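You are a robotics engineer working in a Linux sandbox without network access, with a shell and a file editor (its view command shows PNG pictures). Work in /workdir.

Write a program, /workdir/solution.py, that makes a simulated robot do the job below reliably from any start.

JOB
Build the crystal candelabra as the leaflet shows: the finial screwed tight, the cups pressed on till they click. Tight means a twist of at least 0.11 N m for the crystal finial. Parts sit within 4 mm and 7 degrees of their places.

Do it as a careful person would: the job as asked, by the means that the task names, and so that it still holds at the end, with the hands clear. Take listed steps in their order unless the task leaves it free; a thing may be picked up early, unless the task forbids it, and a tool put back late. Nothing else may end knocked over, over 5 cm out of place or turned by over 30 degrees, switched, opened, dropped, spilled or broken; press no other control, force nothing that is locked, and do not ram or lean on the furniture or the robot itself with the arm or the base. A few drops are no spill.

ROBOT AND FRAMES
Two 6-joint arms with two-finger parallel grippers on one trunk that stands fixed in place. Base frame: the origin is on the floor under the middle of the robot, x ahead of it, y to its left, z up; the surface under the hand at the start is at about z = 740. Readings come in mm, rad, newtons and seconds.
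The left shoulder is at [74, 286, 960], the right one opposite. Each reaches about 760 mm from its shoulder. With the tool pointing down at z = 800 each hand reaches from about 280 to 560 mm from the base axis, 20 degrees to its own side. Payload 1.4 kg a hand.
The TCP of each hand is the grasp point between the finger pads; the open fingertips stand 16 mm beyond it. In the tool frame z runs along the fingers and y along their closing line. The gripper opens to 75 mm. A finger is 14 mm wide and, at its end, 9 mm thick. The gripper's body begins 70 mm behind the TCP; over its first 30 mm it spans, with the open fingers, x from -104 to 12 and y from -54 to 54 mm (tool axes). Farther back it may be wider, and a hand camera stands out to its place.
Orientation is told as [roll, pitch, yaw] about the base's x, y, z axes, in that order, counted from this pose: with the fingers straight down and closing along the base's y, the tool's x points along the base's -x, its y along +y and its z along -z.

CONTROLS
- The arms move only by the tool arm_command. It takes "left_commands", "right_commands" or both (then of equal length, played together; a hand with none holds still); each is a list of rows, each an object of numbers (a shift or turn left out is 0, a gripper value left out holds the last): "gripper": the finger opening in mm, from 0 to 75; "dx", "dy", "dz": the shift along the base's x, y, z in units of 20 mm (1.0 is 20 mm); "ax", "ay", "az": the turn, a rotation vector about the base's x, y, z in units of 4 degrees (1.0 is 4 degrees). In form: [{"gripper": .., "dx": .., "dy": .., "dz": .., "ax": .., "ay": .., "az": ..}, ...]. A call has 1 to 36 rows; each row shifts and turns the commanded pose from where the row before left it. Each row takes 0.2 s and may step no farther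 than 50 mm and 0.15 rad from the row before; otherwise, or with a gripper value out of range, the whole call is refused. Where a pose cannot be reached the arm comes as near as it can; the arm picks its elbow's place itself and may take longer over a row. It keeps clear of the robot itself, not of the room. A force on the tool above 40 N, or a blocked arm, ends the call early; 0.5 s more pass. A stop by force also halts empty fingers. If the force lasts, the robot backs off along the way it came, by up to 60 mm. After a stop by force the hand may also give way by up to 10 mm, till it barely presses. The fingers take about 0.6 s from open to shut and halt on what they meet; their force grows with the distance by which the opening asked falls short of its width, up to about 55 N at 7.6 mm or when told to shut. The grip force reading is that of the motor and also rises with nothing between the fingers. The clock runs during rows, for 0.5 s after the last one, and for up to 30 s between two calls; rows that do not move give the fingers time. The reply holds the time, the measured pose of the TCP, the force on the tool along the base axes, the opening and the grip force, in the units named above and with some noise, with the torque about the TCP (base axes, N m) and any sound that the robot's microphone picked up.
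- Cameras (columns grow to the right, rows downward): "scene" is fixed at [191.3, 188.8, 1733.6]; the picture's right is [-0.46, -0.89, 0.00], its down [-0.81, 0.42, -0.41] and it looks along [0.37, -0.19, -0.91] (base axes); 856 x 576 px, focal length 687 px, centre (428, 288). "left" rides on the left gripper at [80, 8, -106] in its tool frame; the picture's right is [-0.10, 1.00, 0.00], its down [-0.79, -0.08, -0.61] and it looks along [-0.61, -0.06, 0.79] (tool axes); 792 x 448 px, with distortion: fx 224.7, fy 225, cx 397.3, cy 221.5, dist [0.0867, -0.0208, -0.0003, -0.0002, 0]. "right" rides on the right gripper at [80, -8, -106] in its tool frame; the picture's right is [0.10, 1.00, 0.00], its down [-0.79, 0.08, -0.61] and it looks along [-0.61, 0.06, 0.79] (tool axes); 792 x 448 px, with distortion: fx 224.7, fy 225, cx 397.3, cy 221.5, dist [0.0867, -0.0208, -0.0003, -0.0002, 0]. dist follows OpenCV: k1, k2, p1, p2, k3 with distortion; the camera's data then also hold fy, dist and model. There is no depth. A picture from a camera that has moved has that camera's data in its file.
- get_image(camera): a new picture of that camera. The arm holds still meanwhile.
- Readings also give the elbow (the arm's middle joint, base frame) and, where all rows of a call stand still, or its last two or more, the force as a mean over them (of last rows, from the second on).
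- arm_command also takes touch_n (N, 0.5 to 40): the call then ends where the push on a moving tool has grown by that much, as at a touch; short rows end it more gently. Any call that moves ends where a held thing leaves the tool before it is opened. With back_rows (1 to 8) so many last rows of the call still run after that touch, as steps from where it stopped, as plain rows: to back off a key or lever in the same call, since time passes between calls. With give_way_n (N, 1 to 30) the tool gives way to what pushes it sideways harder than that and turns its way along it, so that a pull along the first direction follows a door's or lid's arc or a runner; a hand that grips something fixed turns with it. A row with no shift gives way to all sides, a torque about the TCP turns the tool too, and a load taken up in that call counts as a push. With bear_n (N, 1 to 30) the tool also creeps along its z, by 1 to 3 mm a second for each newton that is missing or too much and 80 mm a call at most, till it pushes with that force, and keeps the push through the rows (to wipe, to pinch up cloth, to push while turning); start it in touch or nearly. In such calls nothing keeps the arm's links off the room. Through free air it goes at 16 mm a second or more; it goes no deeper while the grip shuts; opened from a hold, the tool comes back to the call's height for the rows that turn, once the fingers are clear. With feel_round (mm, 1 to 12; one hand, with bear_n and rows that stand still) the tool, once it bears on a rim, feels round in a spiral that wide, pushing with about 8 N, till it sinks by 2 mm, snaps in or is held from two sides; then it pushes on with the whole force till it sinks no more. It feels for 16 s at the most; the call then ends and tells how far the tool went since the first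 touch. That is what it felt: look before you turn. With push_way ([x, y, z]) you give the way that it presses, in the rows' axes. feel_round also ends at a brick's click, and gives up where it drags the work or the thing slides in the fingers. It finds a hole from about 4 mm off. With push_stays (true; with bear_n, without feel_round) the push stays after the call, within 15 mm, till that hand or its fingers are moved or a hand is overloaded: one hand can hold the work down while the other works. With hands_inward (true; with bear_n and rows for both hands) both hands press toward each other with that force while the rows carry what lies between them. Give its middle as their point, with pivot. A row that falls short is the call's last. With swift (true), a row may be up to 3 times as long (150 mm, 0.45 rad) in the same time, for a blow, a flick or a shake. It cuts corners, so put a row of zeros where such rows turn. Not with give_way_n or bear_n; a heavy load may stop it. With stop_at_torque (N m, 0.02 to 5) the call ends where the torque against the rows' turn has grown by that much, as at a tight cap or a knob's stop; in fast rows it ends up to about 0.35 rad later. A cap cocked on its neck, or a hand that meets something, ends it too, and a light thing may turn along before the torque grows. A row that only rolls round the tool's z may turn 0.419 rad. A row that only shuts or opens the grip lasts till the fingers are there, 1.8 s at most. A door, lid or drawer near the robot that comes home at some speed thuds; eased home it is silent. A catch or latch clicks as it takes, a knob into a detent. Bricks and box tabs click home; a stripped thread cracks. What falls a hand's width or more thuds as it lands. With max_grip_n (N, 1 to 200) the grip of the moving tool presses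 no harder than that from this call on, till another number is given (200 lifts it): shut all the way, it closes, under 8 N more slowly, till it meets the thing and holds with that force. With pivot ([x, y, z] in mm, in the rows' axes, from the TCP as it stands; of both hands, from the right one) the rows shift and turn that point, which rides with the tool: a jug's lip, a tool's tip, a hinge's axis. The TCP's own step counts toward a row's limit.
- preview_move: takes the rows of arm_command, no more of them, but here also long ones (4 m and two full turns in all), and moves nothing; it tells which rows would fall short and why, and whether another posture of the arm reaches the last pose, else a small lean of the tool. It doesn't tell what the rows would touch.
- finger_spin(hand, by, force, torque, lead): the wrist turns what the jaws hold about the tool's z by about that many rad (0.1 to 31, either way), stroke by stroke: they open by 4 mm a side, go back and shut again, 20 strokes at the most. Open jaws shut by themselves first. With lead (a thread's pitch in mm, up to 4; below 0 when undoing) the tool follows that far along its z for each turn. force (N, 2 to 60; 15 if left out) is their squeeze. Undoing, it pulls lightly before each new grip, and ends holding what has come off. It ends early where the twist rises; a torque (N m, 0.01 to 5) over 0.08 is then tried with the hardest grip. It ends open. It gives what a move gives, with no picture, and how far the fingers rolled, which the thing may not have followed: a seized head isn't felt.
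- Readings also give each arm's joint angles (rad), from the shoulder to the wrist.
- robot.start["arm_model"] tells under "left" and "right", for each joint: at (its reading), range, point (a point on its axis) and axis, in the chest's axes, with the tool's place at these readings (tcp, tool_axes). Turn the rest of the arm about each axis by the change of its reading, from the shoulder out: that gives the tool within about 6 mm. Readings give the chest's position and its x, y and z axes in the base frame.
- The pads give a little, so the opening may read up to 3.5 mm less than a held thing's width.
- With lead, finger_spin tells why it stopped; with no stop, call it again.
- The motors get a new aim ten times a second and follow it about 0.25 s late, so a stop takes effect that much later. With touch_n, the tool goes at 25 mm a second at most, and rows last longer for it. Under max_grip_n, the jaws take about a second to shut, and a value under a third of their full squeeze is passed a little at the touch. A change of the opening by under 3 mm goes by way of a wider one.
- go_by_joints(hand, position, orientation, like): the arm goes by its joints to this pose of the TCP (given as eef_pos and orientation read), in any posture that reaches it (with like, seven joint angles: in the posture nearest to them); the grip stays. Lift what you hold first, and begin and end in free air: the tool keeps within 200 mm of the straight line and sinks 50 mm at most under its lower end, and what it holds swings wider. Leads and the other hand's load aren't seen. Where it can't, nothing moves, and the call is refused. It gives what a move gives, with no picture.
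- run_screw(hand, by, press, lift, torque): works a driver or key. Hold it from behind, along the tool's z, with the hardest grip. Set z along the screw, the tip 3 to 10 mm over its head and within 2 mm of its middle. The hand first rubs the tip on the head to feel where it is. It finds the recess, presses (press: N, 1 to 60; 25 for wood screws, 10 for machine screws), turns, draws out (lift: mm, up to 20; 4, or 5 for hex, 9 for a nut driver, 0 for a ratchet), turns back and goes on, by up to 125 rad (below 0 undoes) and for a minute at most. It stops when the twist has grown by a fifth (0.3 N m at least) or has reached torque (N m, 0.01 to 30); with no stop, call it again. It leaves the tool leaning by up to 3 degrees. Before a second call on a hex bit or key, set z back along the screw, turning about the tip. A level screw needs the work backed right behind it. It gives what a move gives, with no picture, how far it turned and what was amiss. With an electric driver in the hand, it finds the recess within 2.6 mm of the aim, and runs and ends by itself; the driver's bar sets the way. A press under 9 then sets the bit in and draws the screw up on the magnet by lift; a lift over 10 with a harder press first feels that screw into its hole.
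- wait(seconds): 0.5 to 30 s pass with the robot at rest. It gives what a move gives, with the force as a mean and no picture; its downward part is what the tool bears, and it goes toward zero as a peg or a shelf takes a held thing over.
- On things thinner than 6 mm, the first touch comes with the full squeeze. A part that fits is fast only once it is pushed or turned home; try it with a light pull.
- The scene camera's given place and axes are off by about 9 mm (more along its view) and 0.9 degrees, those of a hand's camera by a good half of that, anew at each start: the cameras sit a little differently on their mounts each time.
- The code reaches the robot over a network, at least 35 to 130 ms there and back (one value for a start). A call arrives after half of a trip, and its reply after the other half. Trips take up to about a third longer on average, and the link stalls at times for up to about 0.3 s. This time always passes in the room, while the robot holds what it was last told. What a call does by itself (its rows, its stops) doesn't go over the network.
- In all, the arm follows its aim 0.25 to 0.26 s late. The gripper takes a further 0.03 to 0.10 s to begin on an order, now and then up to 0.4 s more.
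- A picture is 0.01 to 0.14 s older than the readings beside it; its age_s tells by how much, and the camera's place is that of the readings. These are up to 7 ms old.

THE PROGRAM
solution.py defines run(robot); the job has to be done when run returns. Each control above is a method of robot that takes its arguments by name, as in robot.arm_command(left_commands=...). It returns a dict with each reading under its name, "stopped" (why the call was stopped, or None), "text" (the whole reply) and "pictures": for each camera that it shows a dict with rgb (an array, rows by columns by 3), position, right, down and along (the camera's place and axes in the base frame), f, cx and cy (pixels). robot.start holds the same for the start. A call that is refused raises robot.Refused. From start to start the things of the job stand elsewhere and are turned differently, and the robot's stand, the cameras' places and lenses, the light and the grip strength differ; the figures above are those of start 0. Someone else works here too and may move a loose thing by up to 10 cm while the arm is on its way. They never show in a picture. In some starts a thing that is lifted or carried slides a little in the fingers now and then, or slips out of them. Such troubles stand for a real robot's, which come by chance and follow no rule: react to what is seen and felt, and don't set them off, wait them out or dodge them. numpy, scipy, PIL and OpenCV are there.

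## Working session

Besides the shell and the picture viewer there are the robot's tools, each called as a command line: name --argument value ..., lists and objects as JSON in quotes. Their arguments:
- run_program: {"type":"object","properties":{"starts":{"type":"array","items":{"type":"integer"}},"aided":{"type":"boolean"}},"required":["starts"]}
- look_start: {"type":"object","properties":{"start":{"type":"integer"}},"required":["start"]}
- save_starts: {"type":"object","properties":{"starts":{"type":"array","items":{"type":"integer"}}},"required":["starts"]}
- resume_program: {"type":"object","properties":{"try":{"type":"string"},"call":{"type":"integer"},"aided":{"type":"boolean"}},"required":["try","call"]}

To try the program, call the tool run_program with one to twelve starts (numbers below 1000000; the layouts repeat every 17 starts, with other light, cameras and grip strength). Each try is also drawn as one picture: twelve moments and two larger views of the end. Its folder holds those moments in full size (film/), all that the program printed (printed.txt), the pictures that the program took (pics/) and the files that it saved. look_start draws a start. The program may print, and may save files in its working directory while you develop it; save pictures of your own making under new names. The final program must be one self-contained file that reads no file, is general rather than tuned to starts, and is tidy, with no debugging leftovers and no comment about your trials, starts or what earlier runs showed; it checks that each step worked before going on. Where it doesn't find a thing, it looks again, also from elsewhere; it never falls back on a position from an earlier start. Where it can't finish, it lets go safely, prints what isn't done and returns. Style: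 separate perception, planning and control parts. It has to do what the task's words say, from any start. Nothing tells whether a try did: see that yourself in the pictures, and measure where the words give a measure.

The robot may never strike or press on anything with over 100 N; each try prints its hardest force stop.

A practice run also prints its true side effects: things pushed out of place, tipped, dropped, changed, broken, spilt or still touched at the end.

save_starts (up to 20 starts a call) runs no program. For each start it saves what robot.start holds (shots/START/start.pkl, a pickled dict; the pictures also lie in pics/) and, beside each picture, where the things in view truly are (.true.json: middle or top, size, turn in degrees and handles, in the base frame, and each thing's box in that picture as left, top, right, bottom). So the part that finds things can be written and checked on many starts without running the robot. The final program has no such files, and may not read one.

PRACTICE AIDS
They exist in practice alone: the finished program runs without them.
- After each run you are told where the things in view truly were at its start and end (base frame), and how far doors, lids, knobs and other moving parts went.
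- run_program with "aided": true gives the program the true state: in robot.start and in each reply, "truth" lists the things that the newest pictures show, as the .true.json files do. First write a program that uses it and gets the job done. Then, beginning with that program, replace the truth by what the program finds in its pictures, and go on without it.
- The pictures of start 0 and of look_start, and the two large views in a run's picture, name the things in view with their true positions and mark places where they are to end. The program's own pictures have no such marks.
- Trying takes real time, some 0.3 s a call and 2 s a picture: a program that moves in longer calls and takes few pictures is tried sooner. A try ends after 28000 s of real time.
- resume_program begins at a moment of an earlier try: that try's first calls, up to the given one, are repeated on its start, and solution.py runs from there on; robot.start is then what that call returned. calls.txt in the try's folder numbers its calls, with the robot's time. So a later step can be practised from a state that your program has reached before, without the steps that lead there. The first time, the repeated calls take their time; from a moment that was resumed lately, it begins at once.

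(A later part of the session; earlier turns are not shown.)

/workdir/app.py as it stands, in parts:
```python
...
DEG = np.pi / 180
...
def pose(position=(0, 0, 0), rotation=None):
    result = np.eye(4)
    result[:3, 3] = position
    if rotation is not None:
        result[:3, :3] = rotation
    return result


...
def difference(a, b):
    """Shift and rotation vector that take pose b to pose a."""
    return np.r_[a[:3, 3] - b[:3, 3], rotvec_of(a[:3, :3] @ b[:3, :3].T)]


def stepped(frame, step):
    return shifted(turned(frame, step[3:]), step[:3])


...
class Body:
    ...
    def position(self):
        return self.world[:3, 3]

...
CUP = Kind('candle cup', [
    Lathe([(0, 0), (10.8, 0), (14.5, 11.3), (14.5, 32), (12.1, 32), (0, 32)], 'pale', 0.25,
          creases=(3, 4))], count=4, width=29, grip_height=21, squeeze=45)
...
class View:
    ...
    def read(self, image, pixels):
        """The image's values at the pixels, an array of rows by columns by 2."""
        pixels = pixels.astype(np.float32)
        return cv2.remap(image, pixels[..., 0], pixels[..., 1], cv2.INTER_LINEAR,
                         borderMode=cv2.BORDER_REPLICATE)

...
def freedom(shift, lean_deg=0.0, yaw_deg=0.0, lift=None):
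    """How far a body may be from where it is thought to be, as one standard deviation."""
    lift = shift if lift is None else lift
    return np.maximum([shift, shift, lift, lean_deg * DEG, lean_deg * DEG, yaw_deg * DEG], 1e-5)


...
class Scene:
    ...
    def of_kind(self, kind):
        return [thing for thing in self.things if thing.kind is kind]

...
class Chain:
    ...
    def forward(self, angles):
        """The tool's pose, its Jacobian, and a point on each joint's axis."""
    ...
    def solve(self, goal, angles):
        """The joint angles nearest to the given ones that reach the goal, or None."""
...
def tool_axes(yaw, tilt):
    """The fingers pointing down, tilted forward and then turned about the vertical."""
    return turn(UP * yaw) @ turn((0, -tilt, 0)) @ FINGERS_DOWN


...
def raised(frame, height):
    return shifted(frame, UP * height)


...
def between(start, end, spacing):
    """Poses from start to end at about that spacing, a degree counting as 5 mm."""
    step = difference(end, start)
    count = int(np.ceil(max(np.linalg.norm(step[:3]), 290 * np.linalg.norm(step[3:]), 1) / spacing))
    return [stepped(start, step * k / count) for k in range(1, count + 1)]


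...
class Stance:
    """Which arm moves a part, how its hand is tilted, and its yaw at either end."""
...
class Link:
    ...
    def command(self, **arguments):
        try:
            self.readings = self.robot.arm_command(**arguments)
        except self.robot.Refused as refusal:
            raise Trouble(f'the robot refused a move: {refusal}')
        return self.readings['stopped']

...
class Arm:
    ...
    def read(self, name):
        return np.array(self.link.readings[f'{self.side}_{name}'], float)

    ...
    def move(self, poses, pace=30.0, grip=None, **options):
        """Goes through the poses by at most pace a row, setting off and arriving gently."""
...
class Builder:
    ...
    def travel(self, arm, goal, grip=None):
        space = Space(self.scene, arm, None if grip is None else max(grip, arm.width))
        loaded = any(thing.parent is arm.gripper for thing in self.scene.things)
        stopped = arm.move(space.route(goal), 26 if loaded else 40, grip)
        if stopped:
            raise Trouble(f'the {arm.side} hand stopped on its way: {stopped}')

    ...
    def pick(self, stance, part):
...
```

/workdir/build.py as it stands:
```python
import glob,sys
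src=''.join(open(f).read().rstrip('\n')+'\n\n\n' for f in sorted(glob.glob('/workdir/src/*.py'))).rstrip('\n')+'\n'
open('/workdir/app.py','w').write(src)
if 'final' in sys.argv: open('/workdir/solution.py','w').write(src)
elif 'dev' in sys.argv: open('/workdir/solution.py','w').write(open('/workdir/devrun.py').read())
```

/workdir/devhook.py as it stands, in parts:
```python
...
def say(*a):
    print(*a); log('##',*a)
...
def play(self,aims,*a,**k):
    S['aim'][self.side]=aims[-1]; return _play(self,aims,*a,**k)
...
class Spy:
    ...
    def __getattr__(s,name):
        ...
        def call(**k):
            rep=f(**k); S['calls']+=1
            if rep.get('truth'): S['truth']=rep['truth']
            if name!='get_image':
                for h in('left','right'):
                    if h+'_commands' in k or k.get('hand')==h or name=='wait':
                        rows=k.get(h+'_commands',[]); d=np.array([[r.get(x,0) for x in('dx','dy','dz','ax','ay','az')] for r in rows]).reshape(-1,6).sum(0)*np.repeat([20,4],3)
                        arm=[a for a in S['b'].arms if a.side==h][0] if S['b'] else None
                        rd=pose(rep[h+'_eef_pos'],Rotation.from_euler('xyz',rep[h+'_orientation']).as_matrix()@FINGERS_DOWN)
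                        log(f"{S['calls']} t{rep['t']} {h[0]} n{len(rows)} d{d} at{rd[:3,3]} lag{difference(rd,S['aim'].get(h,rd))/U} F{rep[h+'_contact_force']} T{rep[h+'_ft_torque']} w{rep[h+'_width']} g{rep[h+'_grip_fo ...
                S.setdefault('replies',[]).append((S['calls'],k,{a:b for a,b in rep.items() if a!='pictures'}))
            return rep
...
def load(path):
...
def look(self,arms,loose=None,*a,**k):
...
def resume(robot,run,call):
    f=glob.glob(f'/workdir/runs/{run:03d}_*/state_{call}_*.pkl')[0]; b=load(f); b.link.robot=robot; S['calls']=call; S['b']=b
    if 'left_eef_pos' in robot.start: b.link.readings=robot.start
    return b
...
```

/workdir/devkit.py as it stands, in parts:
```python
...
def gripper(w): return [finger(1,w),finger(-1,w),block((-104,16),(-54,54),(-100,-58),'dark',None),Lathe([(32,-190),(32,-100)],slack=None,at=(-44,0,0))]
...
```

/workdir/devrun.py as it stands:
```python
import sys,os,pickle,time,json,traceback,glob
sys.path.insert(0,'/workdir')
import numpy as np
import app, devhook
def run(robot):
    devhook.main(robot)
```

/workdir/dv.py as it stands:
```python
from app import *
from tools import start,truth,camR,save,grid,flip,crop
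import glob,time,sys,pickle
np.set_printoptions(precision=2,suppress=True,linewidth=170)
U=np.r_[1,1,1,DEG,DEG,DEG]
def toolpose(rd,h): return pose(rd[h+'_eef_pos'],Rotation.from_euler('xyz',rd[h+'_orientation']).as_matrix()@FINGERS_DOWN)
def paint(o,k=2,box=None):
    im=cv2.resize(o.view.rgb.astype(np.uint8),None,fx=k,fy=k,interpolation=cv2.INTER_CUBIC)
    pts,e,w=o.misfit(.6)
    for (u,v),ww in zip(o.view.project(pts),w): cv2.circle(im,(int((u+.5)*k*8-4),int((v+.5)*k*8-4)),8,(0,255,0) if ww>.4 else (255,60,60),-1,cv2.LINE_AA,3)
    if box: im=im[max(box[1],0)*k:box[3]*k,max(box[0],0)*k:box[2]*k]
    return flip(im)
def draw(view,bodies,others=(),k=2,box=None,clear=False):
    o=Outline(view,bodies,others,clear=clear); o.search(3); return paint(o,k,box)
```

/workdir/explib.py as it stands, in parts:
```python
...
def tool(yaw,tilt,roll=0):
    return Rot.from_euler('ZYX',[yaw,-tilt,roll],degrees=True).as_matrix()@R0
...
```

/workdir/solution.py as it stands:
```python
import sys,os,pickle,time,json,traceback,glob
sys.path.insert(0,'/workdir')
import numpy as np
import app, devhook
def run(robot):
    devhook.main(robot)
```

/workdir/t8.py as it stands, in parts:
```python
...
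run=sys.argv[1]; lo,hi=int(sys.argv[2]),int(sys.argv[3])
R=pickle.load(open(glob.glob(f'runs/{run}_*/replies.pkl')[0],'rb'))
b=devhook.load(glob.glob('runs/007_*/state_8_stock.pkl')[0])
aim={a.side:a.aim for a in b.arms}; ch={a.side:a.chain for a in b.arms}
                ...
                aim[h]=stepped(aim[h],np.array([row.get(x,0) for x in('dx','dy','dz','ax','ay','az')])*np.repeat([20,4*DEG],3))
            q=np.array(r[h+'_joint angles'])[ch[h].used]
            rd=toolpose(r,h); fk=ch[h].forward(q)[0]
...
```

View /workdir/tmp/a.png

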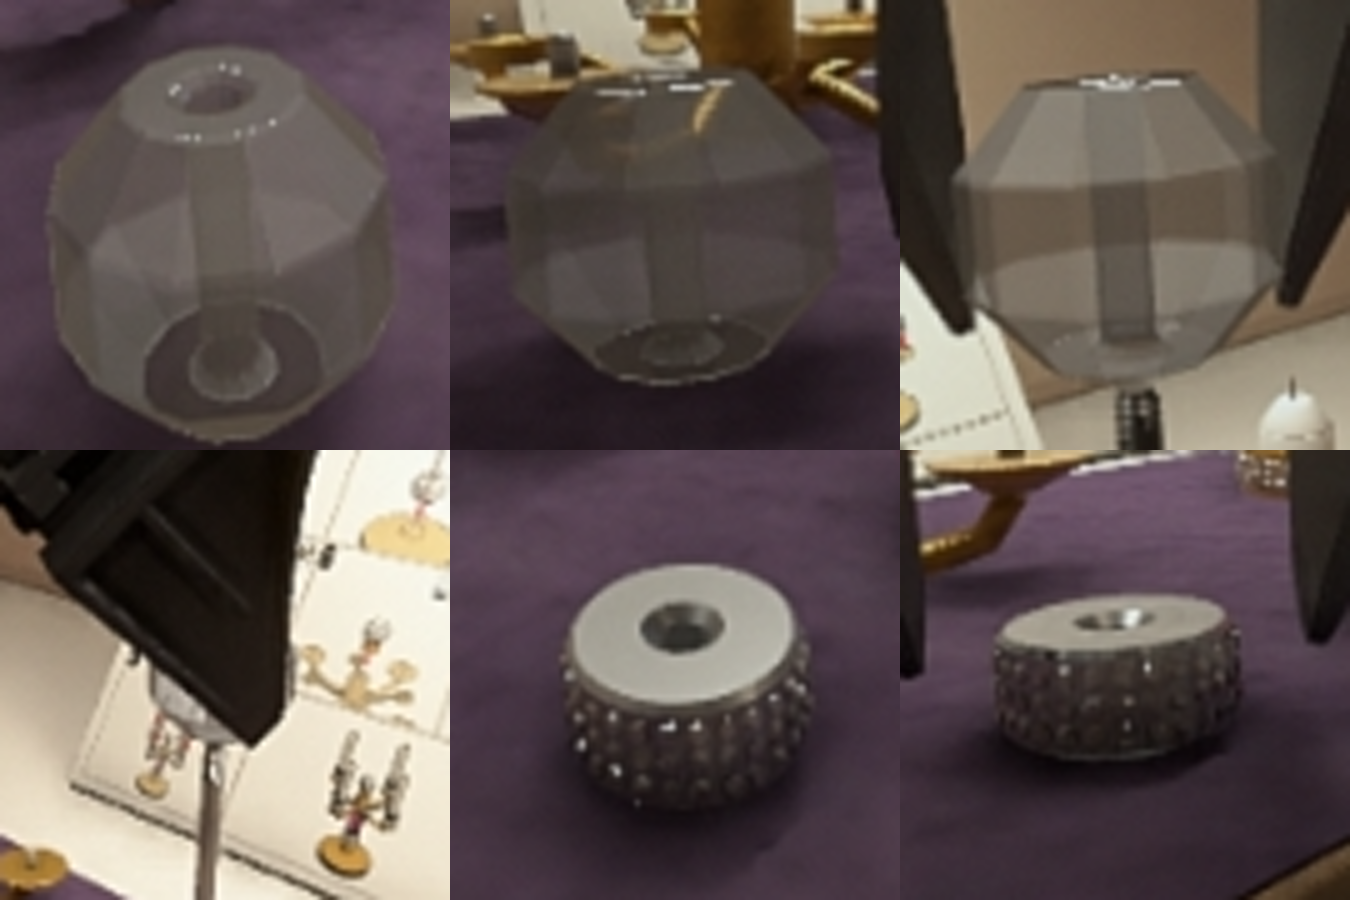

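```bash
cd /workdir; cat > plan.py <<'E'
from devhook import *
def go(robot):
    b=resume(robot,7,8); arm=b.arms[0]; ch=arm.chain
    b.travel(arm,pose((488,-8,1000),tool_axes(-35*DEG,45*DEG)))
    def ik(T):
        x=arm.angles
        for _ in range(6):
            t,J,_=ch.forward(x); x=x+np.linalg.solve(J,difference(T,t))
        return x
    q0=ik(arm.aim); home=arm.aim
    def show(tag): say(f"{tag:8s} t{b.link.readings['t']:.1f} cmd{np.round((ik(arm.aim)-q0)*1000)} q{np.round((ik(arm.reading)-q0)*1000)} lag{difference(arm.reading,arm.aim)[:3]}")
    def toq(dq): return ch.forward(q0+np.array(dq)/1000)[0]
    def rest(n=1):
        for _ in range(n): b.link.readings=robot.wait(seconds=0.5); show('wait')
    show('start'); rest(2)
    for j in (2,3):
        e=np.eye(6)[j]
        for v in (4,8,12,16,20,24,24,24,20,16,12,8,4,0,-4,-4):
            arm.play([toq(e*v)]); show(f'j{j+1}')
        rest(1)
    rng=np.random.default_rng(0)
    for k in range(6):
        dq=rng.normal(size=6)*15; arm.play([toq(dq)]); show('jump'); 
        arm.play([toq(dq+np.array([.6,.8,1,1.4,1,.6])*a) for a in (12,-10,8,-6,4,-2,0)]); show('dither')
    rest(1)
E
python3 build.py dev
```

```text
(no output)
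```

resume_program --try "007_start0" --call 8 --aided false

```text
start 0: the program ran to its end; ended at 62 s after 50 calls; force stops 0; side effects: none; picture: runs/009_start0/film.png
truly, at the start (base frame, mm): candelabra foot middle [495.0, -5.0, 838.0], turned -90.0 degrees; crystal ball bead middle [390.0, 295.0, 765.0], turned -90.0 degrees; rhinestone spacer middle [390.0, 220.0, 754.0], turned -90.0 degrees; pink barrel bead middle [390.0, 150.0, 770.0], turned -90.0 degrees; candelabra crown middle [540.0, 230.0, 770.0], turned -45.0 degrees; pink crystal drop middle [535.0, -150.0, 797.0], turned -90.0 degrees; white taper candle middle [610.0, -150.0, 811.0], turned -90.0 degrees; pink crystal drop middle [535.0, -205.0, 797.0], turned -90.0 degrees; white taper candle middle [610.0, -205.0, 811.0], turned -90.0 degrees; pink crystal drop middle [535.0, -260.0, 797.0], turned -90.0 degrees; white taper candle middle [610.0, -260.0, 811.0], turned -90.0 degrees; pink crystal drop middle [535.0, -315.0, 797.0], turned -90.0 degrees; white taper candle middle [610.0, -315.0, 811.0], turned -90.0 degrees; crystal finial middle [383.0, -230.0, 767.0], turned 180.0 degrees; candle cup middle [455.0, -150.0, 764.0], turned 180.0 degrees; candle cup middle [455.0, -205.0, 764.0], turned 180.0 degrees
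truly, at the end (base frame, mm): candelabra foot middle [495.0, -5.0, 838.0], turned -90.0 degrees; crystal ball bead middle [390.0, 295.0, 765.0], turned -90.0 degrees; rhinestone spacer middle [390.0, 220.0, 754.0], turned -90.0 degrees; pink barrel bead middle [390.0, 150.0, 770.0], turned -90.0 degrees; candelabra crown middle [540.0, 230.0, 770.0], turned -45.0 degrees; pink crystal drop middle [535.0, -150.0, 797.0], turned -90.0 degrees; white taper candle middle [610.0, -150.0, 811.0], turned -90.0 degrees; pink crystal drop middle [535.0, -205.0, 797.0], turned -90.0 degrees; white taper candle middle [610.0, -205.0, 811.0], turned -90.0 degrees; pink crystal drop middle [535.0, -260.0, 797.0], turned -90.0 degrees; white taper candle middle [610.0, -260.0, 811.0], turned -90.0 degrees; pink crystal drop middle [535.0, -315.0, 797.0], turned -90.0 degrees; white taper candle middle [610.0, -315.0, 811.0], turned -90.0 degrees; crystal finial middle [383.0, -230.0, 767.0], turned 180.0 degrees; candle cup middle [455.0, -150.0, 764.0], turned 180.0 degrees; candle cup middle [455.0, -205.0, 764.0], turned 180.0 degrees
.6 cmd[ 0. -0.  0. 20.  0. -0.] q[-1. -1. -1. 14.  2. -0.] lag[ 1.6 -0.1  2.1]
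j4       t33.5 cmd[ 0.  0. -0. 24.  0. -0.] q[-1. -2.  2. 11.  2. -0.] lag[ 2.2 -0.3  2.2]
j4       t34.4 cmd[ 0.  0. -0. 24.  0. -0.] q[-2. -3.  4. 11.  1. -1.] lag[2.1 0.2 1.9]
j4       t35.2 cmd[ 0.  0. -0. 24.  0. -0.] q[-2. -3.  4. 11.  1. -1.] lag[2.1 0.2 1.9]
j4       t36.0 cmd[ 0.  0. -0. 20.  0. -0.] q[-1. -3.  5. 15.  1. -0.] lag[0.4 0.7 0.5]
j4       t36.9 cmd[-0.  0. -0. 16. -0.  0.] q[-3. -3.  3. 16. -0. -1.] lag[0.3 1.6 0.2]
j4       t37.8 cmd[-0.  0. -0. 12. -0.  0.] q[-2. -3.  2. 17.  1. -0.] lag[-0.6  1.6 -0.2]
j4       t38.6 cmd[-0.  0. -0.  8. -0. -0.] q[-0. -2.  4.  6.  4.  0.] lag[-0.1  0.9 -0.4]
j4       t39.5 cmd[-0.  0. -0.  4. -0. -0.] q[ 0. -1.  2.  8.  2. -1.] lag[-0.8  1.1 -1. ]
j4       t40.3 cmd[-0.  0. -0.  0. -0.  0.] q[-2. -2.  3. -1.  5.  0.] lag[ 0.8  1.8 -0.3]
j4       t41.2 cmd[-0.  0. -0. -4. -0. -0.] q[-1. -3.  4. -3.  3. -1.] lag[-0.4  1.3 -0.4]
j4       t42.0 cmd[-0.  0. -0. -4. -0. -0.] q[-0. -3.  3. -2.  3. -0.] lag[-0.4  1.2 -0.3]
wait     t43.2 cmd[-0.  0. -0. -4. -0. -0.] q[-1. -2.  2. -2.  3. -0.] lag[-0.3  1.2 -0.2]
jump     t44.0 cmd[ 2. -2. 10.  2. -8.  5.] q[ 0. -2.  9. -2.  0.  6.] lag[1.8 1.3 0.7]
dither   t46.3 cmd[ 2. -2. 10.  2. -8.  5.] q[ 1. -2. 17. -4. -8.  3.] lag[-0.   0.6 -2.2]
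jump     t47.2 cmd[ 20.  14. -11. -19.  -9.   1.] q[ 18.   6.  -3. -17.  -6.   2.] lag[-1.1  2.3  0.7]
dither   t49.3 cmd[ 20.  14. -11. -19.  -9.   1.] q[ 20.  14.  -5. -25.  -4.   3.] lag[ 0.5  0.4 -1.5]
jump     t50.1 cmd[-35.  -3. -19. -11.  -8.  -5.] q[-30.  13. -27.  -7.  -6.  -2.] lag[ 0.1 -2.8 -5.7]
dither   t52.2 cmd[-35.  -3. -19. -11.  -8.  -5.] q[-35.   1. -26.  -8. -10.  -7.] lag[ 1.  -0.5  0.5]
jump     t53.0 cmd[  6.  16.  -2.  20. -10.   5.] q[  2.   6.  -8.  18. -10.   3.] lag[2.3 1.1 7.5]
dither   t55.1 cmd[  6.  16.  -2.  20. -10.   5.] q[ 5. 18. -2. 22. -8.  6.] lag[ 0.4  0.8 -1. ]
jump     t56.1 cmd[ 14.   1. -11. -14.  -7.   3.] q[ 11.  13. -14. -11.  -8.   4.] lag[ 1.2  0.8 -5.2]
dither   t58.1 cmd[ 14.   1. -11. -14.  -7.   3.] q[ 13.   2.  -6. -16.  -5.   5.] lag[-0.2  0.5 -1.8]
jump     t59.0 cmd[-15.  -3.  -2.   8.   3.   5.] q[-13.  -1.  -3.   0.  -1.   4.] lag[ 0.6 -2.3  0.3]
dither   t61.0 cmd[-15.  -3.  -2.   8.   3.   5.] q[-13.  -4.  -7.  13.   5.   5.] lag[-0.6 -0.6  1.5]
wait     t62.2 cmd[-15.  -3.  -2.   8.   3.   5.] q[-12.  -3.  -7.  12.   6.   5.] lag[-0.7 -0.9  1.2]
checkpoint end call 58 t 62.2 real 26
```

```bash
cd /workdir; head -32 runs/009_start0/printed.txt
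```

```text
start    t11.2 cmd[0. 0. 0. 0. 0. 0.] q[-4. -7.  3.  6.  3. -2.] lag[-0.2  3.5  1. ]
wait     t12.3 cmd[0. 0. 0. 0. 0. 0.] q[-4. -6.  1.  9.  5. -1.] lag[-0.2  3.6  1.1]
wait     t13.5 cmd[0. 0. 0. 0. 0. 0.] q[-4. -6.  1.  9.  5. -1.] lag[-0.2  3.6  1.2]
j3       t14.3 cmd[ 0. -0.  4. -0.  0. -0.] q[-4. -5.  3. -1.  4. -1.] lag[1.5 2.1 3. ]
j3       t15.2 cmd[ 0. -0.  8. -0.  0.  0.] q[-2. -5.  5. -1.  4.  1.] lag[1.4 1.  4.1]
j3       t16.1 cmd[ 0.  0. 12.  0.  0. -0.] q[-2. -6. 15. -4.  1. -0.] lag[0.4 0.9 2.3]
j3       t17.0 cmd[ 0.  0. 16.  0.  0. -0.] q[-2. -4. 11.  2.  0. -1.] lag[1.1 0.9 3.7]
j3       t17.8 cmd[ 0.  0. 20.  0.  0. -0.] q[-2. -4. 15.  2.  1. -1.] lag[1.  0.8 3.6]
j3       t18.7 cmd[ 0.  0. 24.  0.  0. -0.] q[-2. -5. 16.  1.  2. -1.] lag[1.5 0.4 5.1]
j3       t19.6 cmd[ 0.  0. 24.  0.  0. -0.] q[-2. -5. 17.  1.  2. -1.] lag[1.5 0.4 5. ]
j3       t20.4 cmd[ 0.  0. 24.  0.  0. -0.] q[-2. -5. 17.  1.  2. -1.] lag[1.5 0.4 5. ]
j3       t21.3 cmd[ 0.  0. 20.  0.  0. -0.] q[-2. -4. 18.  0.  2. -1.] lag[0.9 0.8 2.7]
j3       t22.1 cmd[ 0.  0. 16.  0.  0. -0.] q[-2. -3. 16.  1.  2. -1.] lag[0.5 1.1 1.6]
j3       t23.0 cmd[ 0.  0. 12.  0.  0. -0.] q[-1. -1.  7.  7.  2. -0.] lag[0.1 1.  1.3]
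j3       t23.8 cmd[-0.  0.  8.  0. -0.  0.] q[-3. -2.  4.  9. -1. -2.] lag[0.2 2.  1.1]
j3       t24.7 cmd[0. 0. 4. 0. 0. 0.] q[-1. -4.  5. -0.  3. -0.] lag[0.4 1.2 1.9]
j3       t25.5 cmd[-0.  0. -0.  0. -0. -0.] q[-1. -2.  0.  4.  2. -1.] lag[-0.3  1.2  0.4]
j3       t26.4 cmd[-0.  0. -4.  0. -0.  0.] q[-1. -3. -5.  5.  2. -0.] lag[-0.2  1.4  1.1]
j3       t27.2 cmd[-0.  0. -4.  0. -0. -0.] q[-1. -1. -8.  8.  3. -1.] lag[-0.3  1.3  0.9]
wait     t28.4 cmd[-0.  0. -4.  0. -0. -0.] q[-1. -3. -5.  5.  3. -0.] lag[-0.3  1.2  1. ]
j4       t29.2 cmd[ 0.  0. -0.  4.  0. -0.] q[-2. -3. -2.  5.  2. -0.] lag[0.7 0.9 1.9]
j4       t30.1 cmd[ 0.  0. -0.  8.  0. -0.] q[-2. -2. -1.  7.  1. -1.] lag[1.  1.  1.4]
j4       t30.9 cmd[ 0.  0. -0. 12.  0.  0.] q[-1. -3.  3.  5.  2. -0.] lag[1.1 0.5 1.3]
j4       t31.8 cmd[ 0.  0. -0. 16.  0. -0.] q[-2. -2.  1. 11.  0. -1.] lag[1.3 0.5 1.6]
j4       t32.6 cmd[ 0. -0.  0. 20.  0. -0.] q[-1. -1. -1. 14.  2. -0.] lag[ 1.6 -0.1  2.1]
j4       t33.5 cmd[ 0.  0. -0. 24.  0. -0.] q[-1. -2.  2. 11.  2. -0.] lag[ 2.2 -0.3  2.2]
j4       t34.4 cmd[ 0.  0. -0. 24.  0. -0.] q[-2. -3.  4. 11.  1. -1.] lag[2.1 0.2 1.9]
j4       t35.2 cmd[ 0.  0. -0. 24.  0. -0.] q[-2. -3.  4. 11.  1. -1.] lag[2.1 0.2 1.9]
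j4       t36.0 cmd[ 0.  0. -0. 20.  0. -0.] q[-1. -3.  5. 15.  1. -0.] lag[0.4 0.7 0.5]
j4       t36.9 cmd[-0.  0. -0. 16. -0.  0.] q[-3. -3.  3. 16. -0. -1.] lag[0.3 1.6 0.2]
j4       t37.8 cmd[-0.  0. -0. 12. -0.  0.] q[-2. -3.  2. 17.  1. -0.] lag[-0.6  1.6 -0.2]
j4       t38.6 cmd[-0.  0. -0.  8. -0. -0.] q[-0. -2.  4.  6.  4.  0.] lag[-0.1  0.9 -0.4]
```

```bash
cd /workdir; cat > t9.py <<'E'
from dv import *
import devhook
b=devhook.load(glob.glob('runs/007_*/state_8_stock.pkl')[0]); ch={a.side:a.chain for a in b.arms}
X=[];Y=[]
for run in ('008','009'):
    R=pickle.load(open(glob.glob(f'runs/{run}_*/replies.pkl')[0],'rb'))
    aim={a.side:a.aim for a in b.arms}
    for n,k,r in R:
        h='left'
        if h+'_commands' in k:
            for row in k[h+'_commands']:
                aim[h]=stepped(aim[h],np.array([row.get(x,0) for x in('dx','dy','dz','ax','ay','az')])*np.repeat([20,4*DEG],3))
            q=np.array(r[h+'_joint angles'])[ch[h].used]
            x=q.copy()
            for _ in range(8):
                t,J,_=ch[h].forward(x); x=x+np.linalg.solve(J,difference(aim[h],t))
            J=ch[h].forward(q)[1]
            tau=J.T@np.r_[np.array(r[h+'_contact_force'])/1000,r[h+'_ft_torque']]
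            X.append(q-x);Y.append(tau)
X=np.array(X);Y=np.array(Y)
for j in range(6):
    k,c=np.polyfit(X[:,j],Y[:,j],1); print(j+1,'k %.1f off %.3f corr %.2f'%(k,c,np.corrcoef(X[:,j],Y[:,j])[0,1]),'lag pct',np.percentile(X[:,j]*1000,[2,16,50,84,98]),'tau sd %.2f'%Y[:,j].std())
print(ch['left'].points,ch['left'].axes,ch['left'].tool[:3,3],ch['left'].low,ch['left'].high)
i=np.argsort(X[:,3])[:3]; print(X[i]*1000,Y[i]); i=np.argsort(-X[:,3])[:12]; print(X[i]*1000,Y[i])
E
python3 t9.py
```

```text
1 k 13.3 off -0.031 corr 0.13 lag pct [-4.2 -2.2 -0.1  2.3  5.6] tau sd 0.25
2 k 22.6 off 0.113 corr 0.32 lag pct [-11.2  -6.4  -2.2   6.6  14.4] tau sd 0.46
3 k 39.6 off 0.049 corr 0.37 lag pct [-13.   -6.5   0.7   7.7  15.3] tau sd 0.73
4 k 2.1 off 0.018 corr 0.04 lag pct [-12.1  -4.7   2.5  10.4  18. ] tau sd 0.51
5 k -2.0 off 0.013 corr -0.07 lag pct [-4.9 -1.6  0.7  3.   7.5] tau sd 0.08
6 k 2.9 off -0.003 corr 0.20 lag pct [-5.3 -2.4 -1.3  1.7  6.7] tau sd 0.04
[[  60.2  300.2  919.1]
 [  74.3  286.   960. ]
 [ 135.3  224.3 1209.3]
 [ 312.8   45.2 1212.3]
 [ 341.    16.8 1138.5]
 [ 313.3   44.8 1103. ]] [[ 0.   0.  -1. ]
 [ 0.7  0.7  0. ]
 [ 0.7  0.7  0. ]
 [ 0.7  0.7  0. ]
 [ 0.7 -0.7  0. ]
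 [-0.   0.   1. ]] [270.1  44.6 971.8] [-2.6 -1.5  0.  -1.5  0.  -2.1] [3.  2.1 3.1 1.5 3.1 2.1]
[[  1.6 -11.3 -22.2 -69.4   0.7   0.1]
 [  1.7  -8.4  12.2 -16.4   1.9  -3.2]
 [ -2.2  -2.2   1.5 -12.6   0.1  -1.3]] [[ 0.  -0.4 -0.9 -0.5  0.   0. ]
 [-0.   0.5  0.5  0.2  0.  -0. ]
 [-0.3 -0.1 -0.2 -0.1  0.1 -0. ]]
[[ -0.1  19.3  -3.8  28.9  -2.9  -2.7]
 [  1.9  12.    4.9  20.6  -0.9  -2.7]
 [  1.   -8.2  -4.   18.3   3.   -7.8]
 [ -0.1  14.3  10.9  17.3  -0.9  -2.7]
 [ -1.7   7.8  -6.8  17.    5.8  -3.5]
 [  1.    6.2 -11.2  16.1   1.4   0.7]
 [  1.    3.  -11.4  15.9   1.7   1.2]
 [  0.7  14.4  11.3  15.8  -2.2  -0.7]
 [ -1.3   6.6  11.   15.4   2.5   1.8]
 [  7.6  -6.  -13.9  15.1   8.1   6.5]
 [  0.    2.1  -6.8  14.1   5.   -2.7]
 [ -0.7  12.3  10.9  14.   -1.7  -2.9]] [[ 0.2  0.6 -0.1 -0.3 -0.  -0. ]
 [-0.4  0.6 -0.1 -0.3  0.2 -0.1]
 [ 0.2 -0.1  0.1  0.  -0.1  0. ]
 [ 0.2  1.8  2.   1.1 -0.  -0. ]
 [ 0.3  0.8  0.9  0.4 -0.1  0.1]
 [-0.8 -0.1 -0.2 -0.2  0.3 -0.1]
 [ 0.5 -0.2 -0.2 -0.1 -0.2  0. ]
 [ 0.1  1.1  1.3  0.8 -0.   0. ]
 [-0.4  0.4 -0.7 -1.   0.2 -0. ]
 [ 0.1 -0.5  0.1  0.1 -0.1  0. ]
 [-0.5 -0.  -0.2 -0.1  0.1 -0.1]
 [-0.2  0.3 -1.  -1.2  0.1 -0. ]]
```

```bash
cd /workdir; cat > plan.py <<'E'
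from devhook import *
def go(robot):
    b=resume(robot,7,8); arm=b.arms[1]; ch=arm.chain
    cup=sorted(b.scene.of_kind(CUP),key=lambda c:c.position[1])[-1]
    for tilt in (35,):
        st=Stance(arm,tilt*DEG,10*DEG,0)
        b.pick(st,cup)
        arm.move([raised(arm.gripper.world,-cup.position[2]+b.scene.level-1)],8)
        b.scene.look([arm],{cup:freedom(1,1,0)})
        base=arm.aim; r0=arm.reading; q=arm.angles; J=ch.forward(q)[1]; K=np.array([80,80,80,10,10,10.])
        def show(tag):
            b.link.readings=robot.wait(seconds=1.0)
            say(f"{tag:6s} moved{difference(arm.reading,r0)/U} lag{difference(arm.reading,arm.aim)/U} F{arm.read('contact_force')} T{arm.read('ft_torque')} dq{(arm.angles-q)*1000}")
        show('0')
        for F in (1,2,3,4,6,8,11,14):
            dq=J.T@np.r_[0,0,-F/1000,0,0,0]/K
            aim=stepped(base,difference(ch.forward(q+dq)[0],ch.forward(q)[0]))
            s=arm.play(between(arm.aim,aim,8)); show(f'{F}'); say(np.round(dq*1000),s)
            if s: break
        b.scene.look([arm],{cup:freedom(1,3,0)})
        arm.play(between(arm.aim,base,12)); show('back')
        row=[{}]*10
        for F in (5,10):
            b.link.command(right_commands=row,bear_n=F,push_way=[0,0,-1]); say(b.link.readings['text'][-300:], difference(arm.reading,r0)/U, arm.read('contact_force')); show('bear')
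E
python3 build.py dev
```

```text
(no output)
```

resume_program --try "007_start0" --call 8 --aided true

```text
start 0: the program ran to its end; ended at 64 s after 40 calls; force stops 0; side effects: cand cup0 is still touched; picture: runs/010_start0/film.png
truly, at the start (base frame, mm): candelabra foot middle [495.0, -5.0, 838.0], turned -90.0 degrees; crystal ball bead middle [390.0, 295.0, 765.0], turned -90.0 degrees; rhinestone spacer middle [390.0, 220.0, 754.0], turned -90.0 degrees; pink barrel bead middle [390.0, 150.0, 770.0], turned -90.0 degrees; candelabra crown middle [540.0, 230.0, 770.0], turned -45.0 degrees; pink crystal drop middle [535.0, -150.0, 797.0], turned -90.0 degrees; white taper candle middle [610.0, -150.0, 811.0], turned -90.0 degrees; pink crystal drop middle [535.0, -205.0, 797.0], turned -90.0 degrees; white taper candle middle [610.0, -205.0, 811.0], turned -90.0 degrees; pink crystal drop middle [535.0, -260.0, 797.0], turned -90.0 degrees; white taper candle middle [610.0, -260.0, 811.0], turned -90.0 degrees; pink crystal drop middle [535.0, -315.0, 797.0], turned -90.0 degrees; white taper candle middle [610.0, -315.0, 811.0], turned -90.0 degrees; crystal finial middle [383.0, -230.0, 767.0], turned 180.0 degrees; candle cup middle [455.0, -150.0, 764.0], turned 180.0 degrees; candle cup middle [455.0, -205.0, 764.0], turned 180.0 degrees
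truly, at the end (base frame, mm): candelabra foot middle [495.0, -5.0, 838.0], turned -90.0 degrees; crystal ball bead middle [390.0, 295.0, 765.0], turned -90.0 degrees; rhinestone spacer middle [390.0, 220.0, 754.0], turned -90.0 degrees; pink barrel bead middle [390.0, 150.0, 770.0], turned -90.0 degrees; candelabra crown middle [540.0, 230.0, 770.0], turned -45.0 degrees; pink crystal drop middle [535.0, -150.0, 797.0], turned -90.0 degrees; white taper candle middle [610.0, -150.0, 811.0], turned -90.0 degrees; pink crystal drop middle [535.0, -205.0, 797.0], turned -90.0 degrees; white taper candle middle [610.0, -205.0, 811.0], turned -90.0 degrees; pink crystal drop middle [535.0, -260.0, 797.0], turned -90.0 degrees; white taper candle middle [610.0, -260.0, 811.0], turned -90.0 degrees; pink crystal drop middle [535.0, -315.0, 797.0], turned -90.0 degrees; white taper candle middle [610.0, -315.0, 811.0], turned -90.0 degrees; crystal finial middle [383.0, -230.0, 767.0], turned 180.0 degrees; candle cup middle [456.0, -151.0, 764.0], turned 180.0 degrees; candle cup middle [456.0, -205.0, 764.0], turned -180.0 degrees
 0.1] lag[ 2.8  1.5  4.6  0.3 -0.9  0.1] F[-0.1 -0.1  1.2] T[0. 0. 0.] dq[2. 1. 0. 3. 2. 0.]
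[ 0.  5.  3.  9. -1.  0.] None
2      moved[-1.8  0.4 -1.5 -0.1  0.2  0.1] lag[ 6.9  3.   8.   0.6 -1.9  0. ] F[-1.  -0.4  2.7] T[0.1 0.  0. ] dq[3. 3. 0. 3. 2. 0.]
[ 0. 10.  6. 19. -2.  0.] None
3      moved[-1.8  0.1 -1.7 -0.1  0.2 -0. ] lag[11.1  4.3 11.3  0.9 -2.8 -0.1] F[-0.1 -0.2  4. ] T[-0.  0. -0.] dq[2. 3. 0. 2. 0. 0.]
[ 0. 15. 10. 28. -4.  0.] None
4      moved[-2.2  0.8 -1.8 -0.1  0.3  0.1] lag[15.   6.6 14.6  1.3 -3.7 -0. ] F[-0.1 -0.6  3.7] T[ 0.  -0.1  0. ] dq[3. 3. 0. 5. 2. 0.]
[ 0. 20. 13. 37. -5.  0.] None
6      moved[-2.1  0.6 -2.1 -0.   0.3  0.1] lag[23.7  9.5 20.9  2.1 -5.5 -0.1] F[-1.  -0.3  6.4] T[ 0.  -0.1  0. ] dq[3. 5. 0. 2. 0. 2.]
[ 0. 30. 19. 56. -7.  0.] None
8      moved[-2.4  0.7 -2.4 -0.1  0.4  0.1] lag[32.1 12.9 26.9  2.6 -7.3 -0.1] F[-1.5  0.   7.9] T[ 0.  -0.1 -0. ] dq[3. 5. 0. 3. 0. 2.]
[  0.  40.  26.  74. -10.   0.] None
11     moved[-2.5 -0.4 -3.  -0.2  0.7  0. ] lag[45.4 16.7 35.2  3.5 -9.9 -0.3] F[-0.9 -0.1 10.1] T[ 0.1 -0.2 -0. ] dq[ 0.  7. -2.  9. -2.  0.]
[  0.  55.  35. 102. -13.   1.] None
14     moved[-3.2 -0.1 -3.5 -0.1  0.6  0.1] lag[ 58.3  22.1  42.8   4.6 -12.8  -0.3] F[-1.1  0.4 13.8] T[ 0.  -0.1 -0. ] dq[ 2.  7.  3.  2. -2.  0.]
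[  0.  70.  45. 130. -17.   1.] None
back   moved[-0.2  0.3 -0.6 -0.1  0.1 -0.1] lag[ 0.2 -0.1  1.6 -0.  -0.1 -0.1] F[ 1.4  0.1 -0.2] T[-0. -0.  0.] dq[ 2.  3. -4.  3.  2.  2.]
.7
right_grip_force: 43.2
right_joint angles: [0.398, 0.572, 0.0, 2.103, -0.112, 1.707, 0.185]
right_elbow: [210.8, -236.9, 1182.9]
right joints allow a turn about the tool's z of: [1.92, -2.269]
chest position: [0.0, 0.2, 960.0]
chest axes: [[1.0, 0.0, 0.0002], [0.0, 1.0, 0.0], [-0.0002, 0.0, 1.0]] [ 1.8  1.2 -1.9  0.1 -0.6 -0.1] [-3.  -1.1  6.1]
bear   moved[ 1.9  1.2 -1.9  0.1 -0.6 -0.1] lag[ 2.3  0.8  0.3  0.2 -0.8 -0.1] F[-3.3 -1.   5.6] T[0. 0. 0.] dq[  0.   8.  -2. -16.   2.   2.]
7.7
right_grip_force: 42.9
right_joint angles: [0.4, 0.574, 0.0, 2.103, -0.115, 1.709, 0.185]
right_elbow: [210.9, -238.2, 1177.9]
right joints allow a turn about the tool's z of: [1.92, -2.269]
chest position: [-0.1, 0.2, 960.0]
chest axes: [[1.0, 0.0, 0.0003], [0.0, 1.0, 0.0], [-0.0003, 0.0, 1.0]] [ 2.   1.6 -2.3  0.1 -0.6 -0. ] [-5.4 -1.1 11.9]
bear   moved[ 2.1  1.6 -2.3  0.1 -0.6 -0. ] lag[ 2.5  1.2 -0.1  0.2 -0.8 -0. ] F[-4.8 -2.  10.2] T[ 0.   0.1 -0. ] dq[  2.  10.  -2. -19.   4.   2.]
checkpoint end call 48 t 64.2 real 77
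```

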